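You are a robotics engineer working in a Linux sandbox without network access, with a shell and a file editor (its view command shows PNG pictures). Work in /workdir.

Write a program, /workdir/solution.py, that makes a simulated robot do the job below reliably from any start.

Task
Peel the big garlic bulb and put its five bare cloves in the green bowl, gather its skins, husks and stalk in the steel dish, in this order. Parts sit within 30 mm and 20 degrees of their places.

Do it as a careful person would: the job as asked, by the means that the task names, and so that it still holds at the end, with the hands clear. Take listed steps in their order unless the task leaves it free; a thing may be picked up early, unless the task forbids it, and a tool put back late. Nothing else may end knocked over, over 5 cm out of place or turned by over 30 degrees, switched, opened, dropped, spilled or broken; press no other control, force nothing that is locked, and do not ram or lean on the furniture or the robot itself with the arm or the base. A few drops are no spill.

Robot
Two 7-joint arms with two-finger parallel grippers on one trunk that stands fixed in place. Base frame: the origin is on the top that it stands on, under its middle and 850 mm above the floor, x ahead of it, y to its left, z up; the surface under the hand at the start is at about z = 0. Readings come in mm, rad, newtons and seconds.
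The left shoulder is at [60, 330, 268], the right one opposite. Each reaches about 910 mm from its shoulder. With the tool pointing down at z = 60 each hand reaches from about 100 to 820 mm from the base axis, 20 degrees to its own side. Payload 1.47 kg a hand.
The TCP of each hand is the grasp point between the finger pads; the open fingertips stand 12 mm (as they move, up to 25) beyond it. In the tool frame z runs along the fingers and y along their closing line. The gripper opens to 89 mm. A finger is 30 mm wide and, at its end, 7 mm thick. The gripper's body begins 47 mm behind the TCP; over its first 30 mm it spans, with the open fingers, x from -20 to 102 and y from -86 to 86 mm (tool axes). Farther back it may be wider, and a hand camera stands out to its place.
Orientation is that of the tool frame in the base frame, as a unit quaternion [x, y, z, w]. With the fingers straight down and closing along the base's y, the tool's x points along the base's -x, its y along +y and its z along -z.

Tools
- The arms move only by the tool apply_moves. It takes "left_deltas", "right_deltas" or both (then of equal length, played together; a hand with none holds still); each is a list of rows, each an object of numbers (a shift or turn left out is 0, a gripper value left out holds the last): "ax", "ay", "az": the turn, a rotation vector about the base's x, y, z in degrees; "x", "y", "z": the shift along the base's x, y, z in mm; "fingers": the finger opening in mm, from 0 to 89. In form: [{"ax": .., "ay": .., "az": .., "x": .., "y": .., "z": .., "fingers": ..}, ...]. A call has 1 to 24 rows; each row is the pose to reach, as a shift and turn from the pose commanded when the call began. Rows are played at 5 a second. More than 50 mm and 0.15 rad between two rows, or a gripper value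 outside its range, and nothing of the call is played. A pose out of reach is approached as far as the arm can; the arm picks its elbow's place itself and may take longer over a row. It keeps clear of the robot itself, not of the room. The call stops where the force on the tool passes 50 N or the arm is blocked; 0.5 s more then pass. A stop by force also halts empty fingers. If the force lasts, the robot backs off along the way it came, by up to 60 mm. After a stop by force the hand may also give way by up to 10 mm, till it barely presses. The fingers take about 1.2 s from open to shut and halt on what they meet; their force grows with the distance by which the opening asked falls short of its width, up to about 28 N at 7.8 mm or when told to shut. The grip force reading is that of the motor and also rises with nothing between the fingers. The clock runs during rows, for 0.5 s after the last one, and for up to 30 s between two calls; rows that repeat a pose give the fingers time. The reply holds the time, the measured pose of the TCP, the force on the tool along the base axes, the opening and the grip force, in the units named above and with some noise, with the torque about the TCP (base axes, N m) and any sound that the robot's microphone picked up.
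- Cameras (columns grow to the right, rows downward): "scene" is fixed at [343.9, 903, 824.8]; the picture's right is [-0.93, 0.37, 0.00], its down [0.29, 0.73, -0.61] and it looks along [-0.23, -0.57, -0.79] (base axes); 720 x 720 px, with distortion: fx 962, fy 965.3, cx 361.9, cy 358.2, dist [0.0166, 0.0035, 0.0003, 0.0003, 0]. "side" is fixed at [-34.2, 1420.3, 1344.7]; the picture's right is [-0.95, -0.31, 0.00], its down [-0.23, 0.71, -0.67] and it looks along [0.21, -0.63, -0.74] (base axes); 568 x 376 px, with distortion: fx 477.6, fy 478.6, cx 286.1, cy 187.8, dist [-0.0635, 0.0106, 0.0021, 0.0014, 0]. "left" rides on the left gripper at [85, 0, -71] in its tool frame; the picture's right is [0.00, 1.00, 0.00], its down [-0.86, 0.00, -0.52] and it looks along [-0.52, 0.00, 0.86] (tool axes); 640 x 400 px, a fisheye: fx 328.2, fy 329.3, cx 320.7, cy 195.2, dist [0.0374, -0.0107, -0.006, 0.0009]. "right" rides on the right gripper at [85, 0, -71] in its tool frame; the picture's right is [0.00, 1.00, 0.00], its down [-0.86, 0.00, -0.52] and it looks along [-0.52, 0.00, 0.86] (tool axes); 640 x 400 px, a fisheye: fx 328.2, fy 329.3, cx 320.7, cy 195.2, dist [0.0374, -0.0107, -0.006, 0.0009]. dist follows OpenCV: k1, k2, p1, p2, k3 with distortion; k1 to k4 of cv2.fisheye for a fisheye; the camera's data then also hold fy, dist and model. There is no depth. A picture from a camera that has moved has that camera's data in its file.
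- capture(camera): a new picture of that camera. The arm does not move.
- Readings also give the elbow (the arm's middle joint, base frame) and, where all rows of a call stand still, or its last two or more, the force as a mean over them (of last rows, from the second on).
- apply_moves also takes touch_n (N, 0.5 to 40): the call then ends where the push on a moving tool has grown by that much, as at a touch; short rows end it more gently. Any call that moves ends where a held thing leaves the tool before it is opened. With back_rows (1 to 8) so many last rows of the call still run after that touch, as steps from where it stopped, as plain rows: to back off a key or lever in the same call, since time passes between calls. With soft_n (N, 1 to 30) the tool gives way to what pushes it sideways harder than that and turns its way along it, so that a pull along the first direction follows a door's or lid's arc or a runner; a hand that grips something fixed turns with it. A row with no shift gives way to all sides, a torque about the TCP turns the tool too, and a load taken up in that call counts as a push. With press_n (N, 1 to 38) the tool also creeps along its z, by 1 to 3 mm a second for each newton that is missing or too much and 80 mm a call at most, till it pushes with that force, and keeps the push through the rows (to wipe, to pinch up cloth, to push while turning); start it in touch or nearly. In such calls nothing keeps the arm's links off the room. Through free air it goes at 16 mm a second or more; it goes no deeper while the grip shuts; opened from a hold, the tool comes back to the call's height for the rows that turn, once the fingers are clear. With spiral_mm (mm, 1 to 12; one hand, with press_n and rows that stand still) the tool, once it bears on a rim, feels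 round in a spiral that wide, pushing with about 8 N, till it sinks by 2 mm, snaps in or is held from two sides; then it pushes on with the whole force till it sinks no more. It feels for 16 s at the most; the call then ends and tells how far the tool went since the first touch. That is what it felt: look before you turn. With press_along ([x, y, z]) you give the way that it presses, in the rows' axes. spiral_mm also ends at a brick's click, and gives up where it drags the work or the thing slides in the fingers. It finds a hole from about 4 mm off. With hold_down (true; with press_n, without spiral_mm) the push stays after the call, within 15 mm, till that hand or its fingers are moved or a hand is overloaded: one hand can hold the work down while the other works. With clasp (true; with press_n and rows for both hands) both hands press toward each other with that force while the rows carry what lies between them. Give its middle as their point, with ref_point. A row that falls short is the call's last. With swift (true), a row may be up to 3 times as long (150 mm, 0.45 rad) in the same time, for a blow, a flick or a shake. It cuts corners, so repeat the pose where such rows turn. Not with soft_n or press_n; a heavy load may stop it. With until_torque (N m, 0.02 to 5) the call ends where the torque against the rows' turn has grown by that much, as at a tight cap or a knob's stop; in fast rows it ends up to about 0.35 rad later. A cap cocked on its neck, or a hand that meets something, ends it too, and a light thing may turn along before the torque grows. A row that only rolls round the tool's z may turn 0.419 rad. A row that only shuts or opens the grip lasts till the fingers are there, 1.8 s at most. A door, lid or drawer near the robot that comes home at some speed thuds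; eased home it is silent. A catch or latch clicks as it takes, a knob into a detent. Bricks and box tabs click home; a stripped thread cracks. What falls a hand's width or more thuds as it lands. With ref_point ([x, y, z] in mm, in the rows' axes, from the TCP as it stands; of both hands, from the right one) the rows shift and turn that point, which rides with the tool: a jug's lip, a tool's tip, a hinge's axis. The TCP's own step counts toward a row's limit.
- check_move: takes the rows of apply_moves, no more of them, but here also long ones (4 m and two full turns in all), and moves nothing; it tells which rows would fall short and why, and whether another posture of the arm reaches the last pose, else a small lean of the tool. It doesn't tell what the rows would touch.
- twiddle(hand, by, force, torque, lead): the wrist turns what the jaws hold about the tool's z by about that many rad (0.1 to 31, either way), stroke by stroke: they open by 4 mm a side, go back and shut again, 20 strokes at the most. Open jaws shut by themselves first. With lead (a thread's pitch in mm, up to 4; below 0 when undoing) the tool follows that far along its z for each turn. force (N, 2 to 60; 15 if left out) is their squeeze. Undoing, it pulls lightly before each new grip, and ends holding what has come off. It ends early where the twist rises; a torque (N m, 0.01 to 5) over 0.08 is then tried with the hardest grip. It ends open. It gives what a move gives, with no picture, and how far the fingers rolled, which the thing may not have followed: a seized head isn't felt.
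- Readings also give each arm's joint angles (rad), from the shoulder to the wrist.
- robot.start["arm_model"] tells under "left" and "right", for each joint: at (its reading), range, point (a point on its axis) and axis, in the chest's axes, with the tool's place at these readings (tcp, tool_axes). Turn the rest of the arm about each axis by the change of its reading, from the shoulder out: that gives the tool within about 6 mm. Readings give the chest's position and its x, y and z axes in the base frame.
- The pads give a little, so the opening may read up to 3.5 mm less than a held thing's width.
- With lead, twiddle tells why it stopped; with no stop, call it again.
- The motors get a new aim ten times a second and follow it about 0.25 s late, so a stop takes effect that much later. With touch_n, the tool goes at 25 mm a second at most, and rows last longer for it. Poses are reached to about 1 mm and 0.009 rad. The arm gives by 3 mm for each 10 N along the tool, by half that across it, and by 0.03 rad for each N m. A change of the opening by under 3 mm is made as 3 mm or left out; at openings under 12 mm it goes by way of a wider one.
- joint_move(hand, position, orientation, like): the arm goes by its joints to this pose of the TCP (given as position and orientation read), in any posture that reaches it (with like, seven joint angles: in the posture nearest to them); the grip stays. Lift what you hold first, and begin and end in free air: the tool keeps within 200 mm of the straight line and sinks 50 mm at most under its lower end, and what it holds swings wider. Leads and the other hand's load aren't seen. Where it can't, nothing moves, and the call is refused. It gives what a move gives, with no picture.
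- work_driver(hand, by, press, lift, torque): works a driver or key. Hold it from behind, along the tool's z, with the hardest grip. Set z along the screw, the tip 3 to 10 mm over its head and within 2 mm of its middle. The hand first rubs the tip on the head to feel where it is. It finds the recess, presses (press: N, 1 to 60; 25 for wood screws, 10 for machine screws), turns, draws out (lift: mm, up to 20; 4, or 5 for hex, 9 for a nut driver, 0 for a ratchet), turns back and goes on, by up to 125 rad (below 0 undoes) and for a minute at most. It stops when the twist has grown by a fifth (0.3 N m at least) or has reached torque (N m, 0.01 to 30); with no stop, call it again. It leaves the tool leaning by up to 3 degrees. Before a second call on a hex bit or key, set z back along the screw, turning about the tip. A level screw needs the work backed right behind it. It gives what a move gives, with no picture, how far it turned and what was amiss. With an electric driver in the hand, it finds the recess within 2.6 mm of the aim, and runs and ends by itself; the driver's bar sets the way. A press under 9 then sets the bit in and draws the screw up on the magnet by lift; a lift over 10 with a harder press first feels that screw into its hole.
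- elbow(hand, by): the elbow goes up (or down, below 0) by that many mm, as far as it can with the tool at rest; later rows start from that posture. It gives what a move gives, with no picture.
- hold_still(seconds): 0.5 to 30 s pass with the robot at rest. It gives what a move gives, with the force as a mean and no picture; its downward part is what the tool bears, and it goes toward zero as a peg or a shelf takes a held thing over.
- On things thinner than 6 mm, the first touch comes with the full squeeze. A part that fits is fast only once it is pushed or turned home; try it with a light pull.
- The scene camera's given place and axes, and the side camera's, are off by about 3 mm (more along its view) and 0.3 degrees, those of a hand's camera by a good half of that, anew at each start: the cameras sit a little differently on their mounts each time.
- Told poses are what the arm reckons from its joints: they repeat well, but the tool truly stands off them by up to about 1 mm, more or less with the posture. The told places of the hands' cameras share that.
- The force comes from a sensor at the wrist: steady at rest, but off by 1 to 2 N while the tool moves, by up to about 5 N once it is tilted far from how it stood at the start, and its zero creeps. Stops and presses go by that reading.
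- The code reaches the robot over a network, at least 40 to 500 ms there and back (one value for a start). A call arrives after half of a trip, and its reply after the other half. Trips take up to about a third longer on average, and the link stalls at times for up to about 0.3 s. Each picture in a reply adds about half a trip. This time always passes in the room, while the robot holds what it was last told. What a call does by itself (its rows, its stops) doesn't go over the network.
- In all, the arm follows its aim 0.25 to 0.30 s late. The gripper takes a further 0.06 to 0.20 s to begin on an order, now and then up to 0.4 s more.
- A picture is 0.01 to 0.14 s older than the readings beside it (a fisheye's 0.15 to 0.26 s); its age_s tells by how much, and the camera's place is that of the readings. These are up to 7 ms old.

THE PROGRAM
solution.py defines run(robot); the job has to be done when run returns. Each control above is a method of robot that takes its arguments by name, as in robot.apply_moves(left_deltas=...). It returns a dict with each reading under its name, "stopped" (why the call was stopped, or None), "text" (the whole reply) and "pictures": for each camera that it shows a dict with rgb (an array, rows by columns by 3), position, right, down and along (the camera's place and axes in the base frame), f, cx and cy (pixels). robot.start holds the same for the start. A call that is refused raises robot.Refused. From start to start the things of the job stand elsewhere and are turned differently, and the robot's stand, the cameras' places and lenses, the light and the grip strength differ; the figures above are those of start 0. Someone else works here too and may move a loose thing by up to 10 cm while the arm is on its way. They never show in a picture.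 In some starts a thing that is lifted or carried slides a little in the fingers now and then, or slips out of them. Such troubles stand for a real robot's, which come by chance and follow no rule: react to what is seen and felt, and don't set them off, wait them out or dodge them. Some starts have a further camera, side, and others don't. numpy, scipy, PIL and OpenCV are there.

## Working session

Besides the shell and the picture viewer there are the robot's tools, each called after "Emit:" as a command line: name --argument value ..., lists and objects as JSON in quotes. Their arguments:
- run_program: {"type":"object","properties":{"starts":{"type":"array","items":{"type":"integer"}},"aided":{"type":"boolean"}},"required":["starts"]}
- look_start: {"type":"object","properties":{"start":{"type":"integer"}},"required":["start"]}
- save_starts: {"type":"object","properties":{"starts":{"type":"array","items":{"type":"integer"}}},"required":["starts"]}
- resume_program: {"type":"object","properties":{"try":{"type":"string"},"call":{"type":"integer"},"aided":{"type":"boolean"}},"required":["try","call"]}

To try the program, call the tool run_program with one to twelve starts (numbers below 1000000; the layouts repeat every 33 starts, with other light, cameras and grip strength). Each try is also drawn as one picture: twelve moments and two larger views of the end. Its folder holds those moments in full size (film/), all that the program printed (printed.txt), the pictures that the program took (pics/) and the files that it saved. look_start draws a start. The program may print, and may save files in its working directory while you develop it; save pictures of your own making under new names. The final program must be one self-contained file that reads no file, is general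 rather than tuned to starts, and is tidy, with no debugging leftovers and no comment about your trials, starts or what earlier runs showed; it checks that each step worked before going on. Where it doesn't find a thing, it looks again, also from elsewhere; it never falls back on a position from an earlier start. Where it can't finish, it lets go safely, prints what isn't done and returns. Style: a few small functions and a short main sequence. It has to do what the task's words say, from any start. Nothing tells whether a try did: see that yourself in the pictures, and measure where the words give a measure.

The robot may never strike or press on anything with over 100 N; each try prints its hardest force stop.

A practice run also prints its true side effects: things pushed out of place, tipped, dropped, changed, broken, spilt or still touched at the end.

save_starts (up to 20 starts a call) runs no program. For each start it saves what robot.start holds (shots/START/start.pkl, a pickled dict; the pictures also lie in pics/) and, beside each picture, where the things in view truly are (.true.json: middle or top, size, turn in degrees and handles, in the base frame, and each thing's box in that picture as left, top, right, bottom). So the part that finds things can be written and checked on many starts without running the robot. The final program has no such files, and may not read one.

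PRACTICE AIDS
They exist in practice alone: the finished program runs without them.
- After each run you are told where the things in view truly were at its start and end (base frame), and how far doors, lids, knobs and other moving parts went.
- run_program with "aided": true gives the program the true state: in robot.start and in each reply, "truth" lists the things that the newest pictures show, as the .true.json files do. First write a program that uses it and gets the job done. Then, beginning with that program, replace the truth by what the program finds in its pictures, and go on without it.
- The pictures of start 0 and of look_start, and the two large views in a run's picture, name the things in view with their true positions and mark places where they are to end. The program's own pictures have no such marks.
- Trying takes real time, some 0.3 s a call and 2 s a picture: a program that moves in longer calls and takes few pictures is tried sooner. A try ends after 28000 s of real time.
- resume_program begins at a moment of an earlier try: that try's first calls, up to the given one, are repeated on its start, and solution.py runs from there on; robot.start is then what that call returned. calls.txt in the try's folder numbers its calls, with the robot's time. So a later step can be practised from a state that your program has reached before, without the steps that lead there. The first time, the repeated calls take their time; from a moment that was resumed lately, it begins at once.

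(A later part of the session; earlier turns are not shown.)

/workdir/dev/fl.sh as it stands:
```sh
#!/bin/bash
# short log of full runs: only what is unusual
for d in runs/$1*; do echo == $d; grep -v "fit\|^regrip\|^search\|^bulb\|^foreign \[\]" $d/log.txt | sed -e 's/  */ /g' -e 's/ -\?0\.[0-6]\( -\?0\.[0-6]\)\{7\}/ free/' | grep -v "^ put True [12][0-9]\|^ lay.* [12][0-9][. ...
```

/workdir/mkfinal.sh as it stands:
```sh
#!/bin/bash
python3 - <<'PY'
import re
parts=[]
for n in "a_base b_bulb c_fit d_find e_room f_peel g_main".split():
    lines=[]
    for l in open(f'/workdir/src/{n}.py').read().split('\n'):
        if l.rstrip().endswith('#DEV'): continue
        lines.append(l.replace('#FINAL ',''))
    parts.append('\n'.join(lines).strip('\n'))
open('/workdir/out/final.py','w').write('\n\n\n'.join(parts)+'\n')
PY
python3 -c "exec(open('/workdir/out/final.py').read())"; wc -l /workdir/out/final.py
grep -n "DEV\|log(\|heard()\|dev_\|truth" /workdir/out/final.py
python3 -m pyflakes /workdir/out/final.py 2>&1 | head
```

Emit:
run_program --starts '[13225,16503,16505,16506,16508,16511,16512,16514,16518,16526,16529,16532]' --aided true

```text
start 13225: the program ran to its end; ended at 1366 s after 816 calls; force stops 0; side effects: none; picture: runs/128_start13225/film.png
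truly, at the start (base frame, mm): bowl middle [196.0, -142.0, 34.0], turned 159.0 degrees; steel dish middle [243.0, -562.0, 30.0], turned 157.0 degrees; purple garlic husk middle [238.0, -316.0, 38.0], turned 56.0 degrees; purple garlic husk middle [221.0, -324.0, 38.0], turned 56.0 degrees; purple garlic husk middle [221.0, -342.0, 38.0], turned 56.0 degrees; purple garlic husk middle [240.0, -352.0, 38.0], turned 56.0 degrees; purple garlic husk middle [255.0, -331.0, 38.0], turned 56.0 degrees; big garlic skin middle [244.0, -320.0, 32.0], turned 56.0 degrees; big garlic skin middle [226.0, -346.0, 32.0], turned 56.0 degrees; big garlic stalk middle [235.0, -333.0, 52.0], turned 56.0 degrees; little garlic board middle [235.0, -333.0, 4.0], turned 56.0 degrees
truly, at the end (base frame, mm): bowl middle [196.0, -142.0, 34.0], turned 159.0 degrees; big garlic clove middle [226.0, -140.0, 17.0], turned 112.0 degrees; big garlic clove middle [184.0, -166.0, 12.0], turned 99.0 degrees; big garlic clove middle [181.0, -142.0, 15.0], turned 43.0 degrees; big garlic clove middle [202.0, -140.0, 14.0], turned 70.0 degrees; big garlic clove middle [165.0, -141.0, 9.0], turned -85.0 degrees; steel dish middle [243.0, -562.0, 30.0], turned 157.0 degrees; purple garlic husk middle [218.0, -604.0, 12.0], turned -173.0 degrees; purple garlic husk middle [206.0, -485.0, 13.0], turned -135.0 degrees; purple garlic husk middle [257.0, -530.0, 15.0], turned -29.0 degrees; purple garlic husk middle [274.0, -624.0, 16.0], turned 81.0 degrees; purple garlic husk middle [212.0, -581.0, 13.0], turned -105.0 degrees; big garlic skin middle [259.0, -588.0, 17.0], turned -141.0 degrees; big garlic skin middle [189.0, -548.0, 19.0], turned 38.0 degrees; big garlic stalk middle [240.0,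 -575.0, 12.0], turned 30.0 degrees; mortar middle [152.0, 612.0, 45.0], turned 90.0 degrees

start 16503: the program ran to its end; ended at 1286 s after 791 calls; force stops 0; side effects: none; picture: runs/128_start16503/film.png
truly, at the start (base frame, mm): bowl middle [384.0, -285.0, 34.0], turned 54.0 degrees; steel dish middle [191.0, 60.0, 30.0], turned -42.0 degrees; purple garlic husk middle [208.0, -218.0, 38.0], turned -78.0 degrees; purple garlic husk middle [214.0, -201.0, 38.0], turned -78.0 degrees; purple garlic husk middle [201.0, -187.0, 38.0], turned -78.0 degrees; purple garlic husk middle [180.0, -195.0, 38.0], turned -78.0 degrees; purple garlic husk middle [186.0, -220.0, 38.0], turned -78.0 degrees; big garlic skin middle [201.0, -220.0, 32.0], turned -78.0 degrees; big garlic skin middle [194.0, -189.0, 32.0], turned -78.0 degrees; big garlic stalk middle [198.0, -204.0, 52.0], turned -78.0 degrees; little garlic board middle [198.0, -204.0, 4.0], turned -78.0 degrees
truly, at the end (base frame, mm): bowl middle [384.0, -285.0, 34.0], turned 54.0 degrees; big garlic clove middle [389.0, -272.0, 10.0], turned -147.0 degrees; big garlic clove middle [376.0, -311.0, 12.0], turned -153.0 degrees; big garlic clove middle [362.0, -286.0, 12.0], turned 159.0 degrees; big garlic clove middle [368.0, -254.0, 11.0], turned -127.0 degrees; big garlic clove middle [394.0, -306.0, 16.0], turned -156.0 degrees; steel dish middle [191.0, 60.0, 30.0], turned -42.0 degrees; purple garlic husk middle [168.0, 27.0, 15.0], turned 48.0 degrees; purple garlic husk middle [163.0, 81.0, 11.0], turned -163.0 degrees; purple garlic husk middle [209.0, 79.0, 15.0], turned 50.0 degrees; purple garlic husk middle [197.0, -5.0, 17.0], turned -175.0 degrees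; purple garlic husk middle [158.0, 56.0, 19.0], turned 30.0 degrees; big garlic skin middle [207.0, 36.0, 19.0], turned -158.0 degrees; big garlic skin middle [158.0, 113.0, 24.0], turned -102.0 degrees; big garlic stalk middle [191.0, 49.0, 19.0], turned -131.0 degrees; garlic bulb middle [292.0, 534.0, 27.0], turned -104.0 degrees

start 16505: the program ran to its end; ended at 1394 s after 762 calls; force stops 0; side effects: none; picture: runs/128_start16505/film.png
truly, at the start (base frame, mm): bowl middle [394.0, -206.0, 34.0], turned -1.0 degrees; big garlic clove middle [165.0, -102.0, 26.0], turned -91.0 degrees; steel dish middle [238.0, 82.0, 30.0], turned -112.0 degrees; purple garlic husk middle [185.0, -129.0, 38.0], turned -91.0 degrees; purple garlic husk middle [195.0, -114.0, 38.0], turned -91.0 degrees; purple garlic husk middle [186.0, -98.0, 38.0], turned -91.0 degrees; purple garlic husk middle [164.0, -100.0, 38.0], turned -91.0 degrees; purple garlic husk middle [164.0, -126.0, 38.0], turned -91.0 degrees; big garlic skin middle [178.0, -129.0, 32.0], turned -91.0 degrees; big garlic skin middle [179.0, -98.0, 32.0], turned -91.0 degrees; big garlic stalk middle [178.0, -113.0, 52.0], turned -91.0 degrees; little garlic board middle [178.0, -113.0, 4.0], turned -91.0 degrees
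truly, at the end (base frame, mm): bowl middle [394.0, -206.0, 34.0], turned -1.0 degrees; big garlic clove middle [381.0, -225.0, 15.0], turned 53.0 degrees; big garlic clove middle [392.0, -167.0, 16.0], turned -14.0 degrees; big garlic clove middle [379.0, -190.0, 10.0], turned -16.0 degrees; big garlic clove middle [406.0, -193.0, 16.0], turned 157.0 degrees; big garlic clove middle [387.0, -204.0, 13.0], turned 148.0 degrees; steel dish middle [238.0, 82.0, 30.0], turned -112.0 degrees; purple garlic husk middle [208.0, 95.0, 15.0], turned 55.0 degrees; purple garlic husk middle [311.0, 88.0, 23.0], turned -165.0 degrees; purple garlic husk middle [283.0, 84.0, 15.0], turned 70.0 degrees; purple garlic husk middle [208.0, 132.0, 16.0], turned 74.0 degrees; purple garlic husk middle [185.0, 47.0, 17.0], turned 59.0 degrees; big garlic skin middle [250.0, 55.0, 17.0], turned 24.0 degrees; big garlic skin middle [261.0, 148.0, 24.0], turned -117.0 degrees; big garlic stalk middle [248.0, 70.0, 11.0], turned -139.0 degrees; garlic bulb middle [290.0, 661.0, 27.0], turned -109.0 degrees

start 16506: the program ran to its end; ended at 1605 s after 784 calls; force stops 0; side effects: none; picture: runs/128_start16506/film.png
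truly, at the start (base frame, mm): bowl middle [447.0, -222.0, 34.0], turned 137.0 degrees; steel dish middle [199.0, 77.0, 30.0], turned 130.0 degrees; purple garlic husk middle [198.0, -151.0, 38.0], turned -83.0 degrees; purple garlic husk middle [205.0, -134.0, 38.0], turned -83.0 degrees; purple garlic husk middle [194.0, -119.0, 38.0], turned -83.0 degrees; purple garlic husk middle [173.0, -125.0, 38.0], turned -83.0 degrees; purple garlic husk middle [176.0, -151.0, 38.0], turned -83.0 degrees; big garlic skin middle [191.0, -152.0, 32.0], turned -83.0 degrees; big garlic skin middle [187.0, -120.0, 32.0], turned -83.0 degrees; big garlic stalk middle [189.0, -136.0, 52.0], turned -83.0 degrees; little garlic board middle [189.0, -136.0, 4.0], turned -83.0 degrees
truly, at the end (base frame, mm): bowl middle [447.0, -222.0, 34.0], turned 137.0 degrees; big garlic clove middle [436.0, -247.0, 11.0], turned 83.0 degrees; big garlic clove middle [416.0, -214.0, 12.0], turned 85.0 degrees; big garlic clove middle [435.0, -226.0, 15.0], turned 114.0 degrees; big garlic clove middle [455.0, -210.0, 14.0], turned 30.0 degrees; big garlic clove middle [460.0, -233.0, 9.0], turned 58.0 degrees; steel dish middle [199.0, 77.0, 30.0], turned 130.0 degrees; purple garlic husk middle [207.0, 11.0, 20.0], turned -33.0 degrees; purple garlic husk middle [144.0, 91.0, 14.0], turned 174.0 degrees; purple garlic husk middle [239.0, 114.0, 15.0], turned 87.0 degrees; purple garlic husk middle [161.0, 49.0, 14.0], turned 8.0 degrees; purple garlic husk middle [184.0, 154.0, 33.0], turned 40.0 degrees; big garlic skin middle [208.0, 42.0, 19.0], turned -162.0 degrees; big garlic skin middle [205.0, 154.0, 18.0], turned 151.0 degrees; big garlic stalk middle [228.0, 83.0, 11.0],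 turned 27.0 degrees; little garlic board middle [189.0, -136.0, 4.0], turned -83.0 degrees

start 16508: the program ran to its end; ended at 1317 s after 824 calls; force stops 0; side effects: none; picture: runs/128_start16508/film.png
truly, at the start (base frame, mm): bowl middle [209.0, -46.0, 34.0], turned 132.0 degrees; steel dish middle [241.0, 502.0, 30.0], turned -116.0 degrees; purple garlic husk middle [206.0, 168.0, 38.0], turned -95.0 degrees; purple garlic husk middle [216.0, 183.0, 38.0], turned -95.0 degrees; purple garlic husk middle [208.0, 200.0, 38.0], turned -95.0 degrees; purple garlic husk middle [186.0, 198.0, 38.0], turned -95.0 degrees; purple garlic husk middle [184.0, 173.0, 38.0], turned -95.0 degrees; big garlic skin middle [199.0, 169.0, 32.0], turned -95.0 degrees; big garlic skin middle [201.0, 200.0, 32.0], turned -95.0 degrees; big garlic stalk middle [200.0, 184.0, 52.0], turned -95.0 degrees; little garlic board middle [200.0, 184.0, 4.0], turned -95.0 degrees
truly, at the end (base frame, mm): bowl middle [209.0, -46.0, 34.0], turned 132.0 degrees; big garlic clove middle [206.0, -51.0, 15.0], turned -11.0 degrees; big garlic clove middle [221.0, -25.0, 14.0], turned 166.0 degrees; big garlic clove middle [180.0, -42.0, 11.0], turned 141.0 degrees; big garlic clove middle [222.0, -69.0, 9.0], turned -10.0 degrees; big garlic clove middle [188.0, -23.0, 10.0], turned -37.0 degrees; steel dish middle [241.0, 502.0, 30.0], turned -116.0 degrees; purple garlic husk middle [229.0, 566.0, 15.0], turned 154.0 degrees; purple garlic husk middle [171.0, 480.0, 13.0], turned -14.0 degrees; purple garlic husk middle [290.0, 469.0, 9.0], turned -28.0 degrees; purple garlic husk middle [305.0, 526.0, 16.0], turned 129.0 degrees; purple garlic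 husk middle [207.0, 519.0, 17.0], turned 112.0 degrees; big garlic skin middle [206.0, 486.0, 17.0], turned 110.0 degrees; big garlic skin middle [258.0, 518.0, 17.0], turned 99.0 degrees; big garlic stalk middle [236.0, 504.0, 13.0], turned -82.0 degrees; mortar middle [248.0, -712.0, 45.0], turned -90.0 degrees

start 16511: the program ran to its end; ended at 1654 s after 968 calls; force stops 0; side effects: none; picture: runs/128_start16511/film.png
truly, at the start (base frame, mm): bowl middle [252.0, -407.0, 34.0], turned -21.0 degrees; steel dish middle [213.0, 92.0, 30.0], turned -99.0 degrees; purple garlic husk middle [225.0, -145.0, 38.0], turned -117.0 degrees; purple garlic husk middle [240.0, -135.0, 38.0], turned -117.0 degrees; purple garlic husk middle [239.0, -117.0, 38.0], turned -117.0 degrees; purple garlic husk middle [218.0, -110.0, 38.0], turned -117.0 degrees; purple garlic husk middle [207.0, -133.0, 38.0], turned -117.0 degrees; big garlic skin middle [219.0, -142.0, 32.0], turned -117.0 degrees; big garlic skin middle [233.0, -114.0, 32.0], turned -117.0 degrees; big garlic stalk middle [226.0, -128.0, 52.0], turned -117.0 degrees; little garlic board middle [226.0, -128.0, 4.0], turned -117.0 degrees
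truly, at the end (base frame, mm): bowl middle [252.0, -407.0, 34.0], turned -21.0 degrees; big garlic clove middle [228.0, -411.0, 15.0], turned 99.0 degrees; big garlic clove middle [251.0, -382.0, 14.0], turned -115.0 degrees; big garlic clove middle [272.0, -432.0, 11.0], turned -56.0 degrees; big garlic clove middle [255.0, -411.0, 12.0], turned 127.0 degrees; big garlic clove middle [269.0, -401.0, 16.0], turned 119.0 degrees; steel dish middle [213.0, 92.0, 30.0], turned -99.0 degrees; purple garlic husk middle [268.0, 139.0, 12.0], turned 41.0 degrees; purple garlic husk middle [255.0, 101.0, 13.0], turned 69.0 degrees; purple garlic husk middle [165.0, 49.0, 15.0], turned -22.0 degrees; purple garlic husk middle [168.0, 145.0, 18.0], turned 56.0 degrees; purple garlic husk middle [170.0, 107.0, 17.0], turned -151.0 degrees; big garlic skin middle [200.0, 53.0, 19.0], turned -148.0 degrees; big garlic skin middle [202.0, 123.0, 17.0], turned 37.0 degrees; big garlic stalk middle [222.0, 81.0, 12.0], turned -143.0 degrees; garlic bulb middle [279.0, 604.0, 27.0], turned -117.0 degrees

start 16512: the program ran to its end; ended at 1417 s after 883 calls; force stops 0; side effects: none; picture: runs/128_start16512/film.png
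truly, at the start (base frame, mm): bowl middle [253.0, -304.0, 34.0], turned -46.0 degrees; steel dish middle [186.0, 115.0, 30.0], turned -58.0 degrees; purple garlic husk middle [212.0, -118.0, 38.0], turned -86.0 degrees; purple garlic husk middle [221.0, -101.0, 38.0], turned -86.0 degrees; purple garlic husk middle [210.0, -86.0, 38.0], turned -86.0 degrees; purple garlic husk middle [189.0, -91.0, 38.0], turned -86.0 degrees; purple garlic husk middle [191.0, -117.0, 38.0], turned -86.0 degrees; big garlic skin middle [206.0, -118.0, 32.0], turned -86.0 degrees; big garlic skin middle [203.0, -87.0, 32.0], turned -86.0 degrees; big garlic stalk middle [204.0, -103.0, 52.0], turned -86.0 degrees; little garlic board middle [204.0, -103.0, 4.0], turned -86.0 degrees
truly, at the end (base frame, mm): bowl middle [253.0, -304.0, 34.0], turned -46.0 degrees; big garlic clove middle [273.0, -297.0, 10.0], turned 158.0 degrees; big garlic clove middle [268.0, -323.0, 15.0], turned 153.0 degrees; big garlic clove middle [242.0, -281.0, 15.0], turned 83.0 degrees; big garlic clove middle [231.0, -297.0, 14.0], turned -128.0 degrees; big garlic clove middle [255.0, -305.0, 17.0], turned 88.0 degrees; steel dish middle [186.0, 115.0, 30.0], turned -58.0 degrees; purple garlic husk middle [226.0, 129.0, 12.0], turned -107.0 degrees; purple garlic husk middle [193.0, 173.0, 14.0], turned -137.0 degrees; purple garlic husk middle [169.0, 72.0, 10.0], turned -7.0 degrees; purple garlic husk middle [146.0, 95.0, 17.0], turned 52.0 degrees; purple garlic husk middle [125.0, 132.0, 14.0], turned -148.0 degrees; big garlic skin middle [202.0, 62.0, 19.0], turned -116.0 degrees; big garlic skin middle [144.0, 153.0, 19.0], turned 26.0 degrees; big garlic stalk middle [204.0, 111.0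, 11.0], turned -124.0 degrees; garlic bulb middle [271.0, 641.0, 27.0], turned -114.0 degrees

start 16514: the program ran to its end; ended at 1563 s after 932 calls; force stops 0; side effects: none; picture: runs/128_start16514/film.png
truly, at the start (base frame, mm): bowl middle [166.0, 16.0, 34.0], turned -131.0 degrees; steel dish middle [247.0, 441.0, 30.0], turned -159.0 degrees; purple garlic husk middle [173.0, 208.0, 38.0], turned -90.0 degrees; purple garlic husk middle [182.0, 224.0, 38.0], turned -90.0 degrees; purple garlic husk middle [173.0, 240.0, 38.0], turned -90.0 degrees; purple garlic husk middle [151.0, 237.0, 38.0], turned -90.0 degrees; purple garlic husk middle [151.0, 211.0, 38.0], turned -90.0 degrees; big garlic skin middle [166.0, 208.0, 32.0], turned -90.0 degrees; big garlic skin middle [166.0, 240.0, 32.0], turned -90.0 degrees; big garlic stalk middle [166.0, 224.0, 52.0], turned -90.0 degrees; little garlic board middle [166.0, 224.0, 4.0], turned -90.0 degrees
truly, at the end (base frame, mm): bowl middle [166.0, 16.0, 34.0], turned -131.0 degrees; big garlic clove middle [196.0, 30.0, 12.0], turned -114.0 degrees; big garlic clove middle [169.0, -8.0, 10.0], turned -122.0 degrees; big garlic clove middle [164.0, 31.0, 15.0], turned 168.0 degrees; big garlic clove middle [186.0, 9.0, 12.0], turned 127.0 degrees; big garlic clove middle [150.0, 27.0, 16.0], turned 71.0 degrees; steel dish middle [247.0, 441.0, 30.0], turned -159.0 degrees; purple garlic husk middle [280.0, 488.0, 12.0], turned 141.0 degrees; purple garlic husk middle [285.0, 430.0, 30.0], turned -61.0 degrees; purple garlic husk middle [267.0, 411.0, 22.0], turned 64.0 degrees; purple garlic husk middle [209.0, 434.0, 20.0], turned 108.0 degrees; purple garlic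 husk middle [236.0, 483.0, 16.0], turned 123.0 degrees; big garlic skin middle [192.0, 456.0, 24.0], turned 116.0 degrees; big garlic skin middle [281.0, 440.0, 19.0], turned 142.0 degrees; big garlic stalk middle [242.0, 420.0, 21.0], turned -58.0 degrees; mortar middle [248.0, -712.0, 45.0], turned -90.0 degrees

start 16518: the program ran to its end; ended at 1523 s after 968 calls; force stops 1, the hardest at 50 N; side effects: none; picture: runs/128_start16518/film.png
truly, at the start (base frame, mm): bowl middle [431.0, -194.0, 34.0], turned -60.0 degrees; big garlic clove middle [175.0, -17.0, 26.0], turned -79.0 degrees; big garlic clove middle [155.0, -23.0, 26.0], turned -79.0 degrees; big garlic clove middle [160.0, -47.0, 26.0], turned -79.0 degrees; steel dish middle [262.0, 194.0, 30.0], turned -30.0 degrees; purple garlic husk middle [181.0, -47.0, 38.0], turned -79.0 degrees; purple garlic husk middle [187.0, -30.0, 38.0], turned -79.0 degrees; purple garlic husk middle [175.0, -16.0, 38.0], turned -79.0 degrees; purple garlic husk middle [154.0, -23.0, 38.0], turned -79.0 degrees; purple garlic husk middle [159.0, -48.0, 38.0], turned -79.0 degrees; big garlic skin middle [174.0, -48.0, 32.0], turned -79.0 degrees; big garlic skin middle [168.0, -17.0, 32.0], turned -79.0 degrees; big garlic stalk middle [171.0, -33.0, 52.0], turned -79.0 degrees; little garlic board middle [171.0, -33.0, 4.0], turned -79.0 degrees
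truly, at the end (base frame, mm): bowl middle [431.0, -194.0, 34.0], turned -60.0 degrees; big garlic clove middle [446.0, -199.0, 10.0], turned -28.0 degrees; big garlic clove middle [431.0, -213.0, 13.0], turned 10.0 degrees; big garlic clove middle [411.0, -182.0, 15.0], turned 52.0 degrees; big garlic clove middle [421.0, -190.0, 13.0], turned -141.0 degrees; big garlic clove middle [408.0, -213.0, 9.0], turned -38.0 degrees; steel dish middle [244.0, 170.0, 30.0], turned -16.0 degrees; purple garlic husk middle [302.0, 123.0, 15.0], turned 134.0 degrees; purple garlic husk middle [236.0, 200.0, 13.0], turned 141.0 degrees; purple garlic husk middle [199.0, 136.0, 10.0], turned 66.0 degrees; purple garlic husk middle [230.0, 131.0, 17.0], turned 73.0 degrees; purple garlic husk middle [198.0, 224.0, 16.0], turned 41.0 degrees; big garlic skin middle [290.0, 180.0, 19.0], turned 82.0 degrees; big garlic skin middle [186.0, 177.0, 19.0], turned 73.0 degrees; big garlic stalk middle [256.0, 163.0, 11.0], turned -157.0 degrees; garlic bulb middle [276.0, 764.0, 27.0], turned -92.0 degrees

start 16526: the program ran to its end; ended at 1608 s after 905 calls; force stops 0; side effects: none; picture: runs/128_start16526/film.png
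truly, at the start (base frame, mm): bowl middle [207.0, -108.0, 34.0], turned -146.0 degrees; steel dish middle [253.0, 428.0, 30.0], turned -132.0 degrees; purple garlic husk middle [223.0, 174.0, 38.0], turned -108.0 degrees; purple garlic husk middle [237.0, 186.0, 38.0], turned -108.0 degrees; purple garlic husk middle [233.0, 204.0, 38.0], turned -108.0 degrees; purple garlic husk middle [211.0, 208.0, 38.0], turned -108.0 degrees; purple garlic husk middle [203.0, 184.0, 38.0], turned -108.0 degrees; big garlic skin middle [217.0, 176.0, 32.0], turned -108.0 degrees; big garlic skin middle [226.0, 206.0, 32.0], turned -108.0 degrees; big garlic stalk middle [221.0, 191.0, 52.0], turned -108.0 degrees; little garlic board middle [221.0, 191.0, 4.0], turned -108.0 degrees
truly, at the end (base frame, mm): bowl middle [207.0, -108.0, 34.0], turned -147.0 degrees; big garlic clove middle [239.0, -115.0, 11.0], turned -178.0 degrees; big garlic clove middle [181.0, -105.0, 14.0], turned -95.0 degrees; big garlic clove middle [225.0, -88.0, 15.0], turned 10.0 degrees; big garlic clove middle [210.0, -116.0, 14.0], turned -29.0 degrees; big garlic clove middle [195.0, -129.0, 9.0], turned 12.0 degrees; steel dish middle [253.0, 428.0, 30.0], turned -132.0 degrees; purple garlic husk middle [199.0, 407.0, 24.0], turned 98.0 degrees; purple garlic husk middle [246.0, 482.0, 13.0], turned -56.0 degrees; purple garlic husk middle [303.0, 403.0, 9.0], turned -28.0 degrees; purple garlic husk middle [321.0, 446.0, 17.0], turned -69.0 degrees; purple garlic husk middle [221.0, 426.0, 7.0], turned -51.0 degrees; big garlic skin middle [225.0, 404.0, 19.0], turned 118.0 degrees; big garlic skin middle [279.0, 436.0, 17.0], turned 116.0 degrees; big garlic stalk middle [256.0,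 414.0, 25.0], turned 121.0 degrees; little garlic board middle [221.0, 191.0, 4.0], turned -108.0 degrees

start 16529: the program ran to its end; ended at 1483 s after 795 calls; force stops 0; side effects: none; picture: runs/128_start16529/film.png
truly, at the start (base frame, mm): bowl middle [266.0, -314.0, 34.0], turned -107.0 degrees; steel dish middle [168.0, 89.0, 30.0], turned -86.0 degrees; purple garlic husk middle [204.0, -132.0, 38.0], turned -100.0 degrees; purple garlic husk middle [216.0, -118.0, 38.0], turned -100.0 degrees; purple garlic husk middle [209.0, -101.0, 38.0], turned -100.0 degrees; purple garlic husk middle [187.0, -100.0, 38.0], turned -100.0 degrees; purple garlic husk middle [183.0, -126.0, 38.0], turned -100.0 degrees; big garlic skin middle [197.0, -131.0, 32.0], turned -100.0 degrees; big garlic skin middle [202.0, -100.0, 32.0], turned -100.0 degrees; big garlic stalk middle [200.0, -116.0, 52.0], turned -100.0 degrees; little garlic board middle [200.0, -116.0, 4.0], turned -100.0 degrees
truly, at the end (base frame, mm): bowl middle [266.0, -314.0, 34.0], turned -107.0 degrees; big garlic clove middle [248.0, -325.0, 12.0], turned 76.0 degrees; big garlic clove middle [275.0, -301.0, 18.0], turned 133.0 degrees; big garlic clove middle [252.0, -301.0, 10.0], turned 177.0 degrees; big garlic clove middle [291.0, -332.0, 9.0], turned 44.0 degrees; big garlic clove middle [272.0, -321.0, 11.0], turned 118.0 degrees; steel dish middle [168.0, 89.0, 30.0], turned -86.0 degrees; purple garlic husk middle [121.0, 24.0, 9.0], turned 155.0 degrees; purple garlic husk middle [115.0, 141.0, 15.0], turned -145.0 degrees; purple garlic husk middle [204.0, 88.0, 15.0], turned -11.0 degrees; purple garlic husk middle [126.0, 98.0, 17.0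], turned 24.0 degrees; purple garlic husk middle [185.0, 134.0, 7.0], turned -156.0 degrees; big garlic skin middle [169.0, 14.0, 24.0], turned -116.0 degrees; big garlic skin middle [150.0, 130.0, 19.0], turned 74.0 degrees; big garlic stalk middle [188.0, 80.0, 11.0], turned -154.0 degrees; garlic bulb middle [268.0, 638.0, 27.0], turned -92.0 degrees

start 16532: the program ran to its end; ended at 1411 s after 920 calls; force stops 0; side effects: none; picture: runs/128_start16532/film.png
truly, at the start (base frame, mm): bowl middle [193.0, 137.0, 34.0], turned 87.0 degrees; big garlic clove middle [227.0, -122.0, 26.0], turned 92.0 degrees; steel dish middle [268.0, -313.0, 30.0], turned 102.0 degrees; purple garlic husk middle [234.0, -106.0, 38.0], turned 92.0 degrees; purple garlic husk middle [225.0, -122.0, 38.0], turned 92.0 degrees; purple garlic husk middle [235.0, -137.0, 38.0], turned 92.0 degrees; purple garlic husk middle [257.0, -134.0, 38.0], turned 92.0 degrees; purple garlic husk middle [256.0, -108.0, 38.0], turned 92.0 degrees; big garlic skin middle [241.0, -106.0, 32.0], turned 92.0 degrees; big garlic skin middle [242.0, -137.0, 32.0], turned 92.0 degrees; big garlic stalk middle [242.0, -121.0, 52.0], turned 92.0 degrees; little garlic board middle [242.0, -121.0, 4.0], turned 92.0 degrees
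truly, at the end (base frame, mm): bowl middle [193.0, 137.0, 34.0], turned 87.0 degrees; big garlic clove middle [205.0, 149.0, 15.0], turned -126.0 degrees; big garlic clove middle [186.0, 127.0, 35.0], turned -6.0 degrees; big garlic clove middle [203.0, 135.0, 14.0], turned -81.0 degrees; big garlic clove middle [202.0, 110.0, 16.0], turned 71.0 degrees; big garlic clove middle [174.0, 123.0, 9.0], turned 59.0 degrees; steel dish middle [268.0, -313.0, 30.0], turned 102.0 degrees; purple garlic husk middle [323.0, -283.0, 21.0], turned -49.0 degrees; purple garlic husk middle [216.0, -257.0, 13.0], turned -50.0 degrees; purple garlic husk middle [283.0, -306.0, 15.0], turned 125.0 degrees; purple garlic husk middle [238.0, -365.0, 17.0], turned 60.0 degrees; purple garlic husk middle [235.0, -318.0, 17.0], turned 88.0 degrees; big garlic skin middle [262.0, -270.0, 19.0], turned -78.0 degrees; big garlic skin middle [280.0, -347.0, 19.0], turned -111.0 degrees; big garlic stalk middle [285.0, -300.0, 11.0], turned 77.0 degrees; ramekin middle [400.0, 760.0, 23.0], turned 90.0 degrees
```

```bash
cd /workdir; cp out/final_v1.py solution.py; grep -H "STOP.*force\|GIVEUP\|STOP.*block" runs/128_*/log.txt | cut -c1-200
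```

```text
runs/128_start16518/log.txt:  STOP left 1342.5 stopped in row 1 (left hand): the force on the tool passed its limit at 50 N (the readings
```

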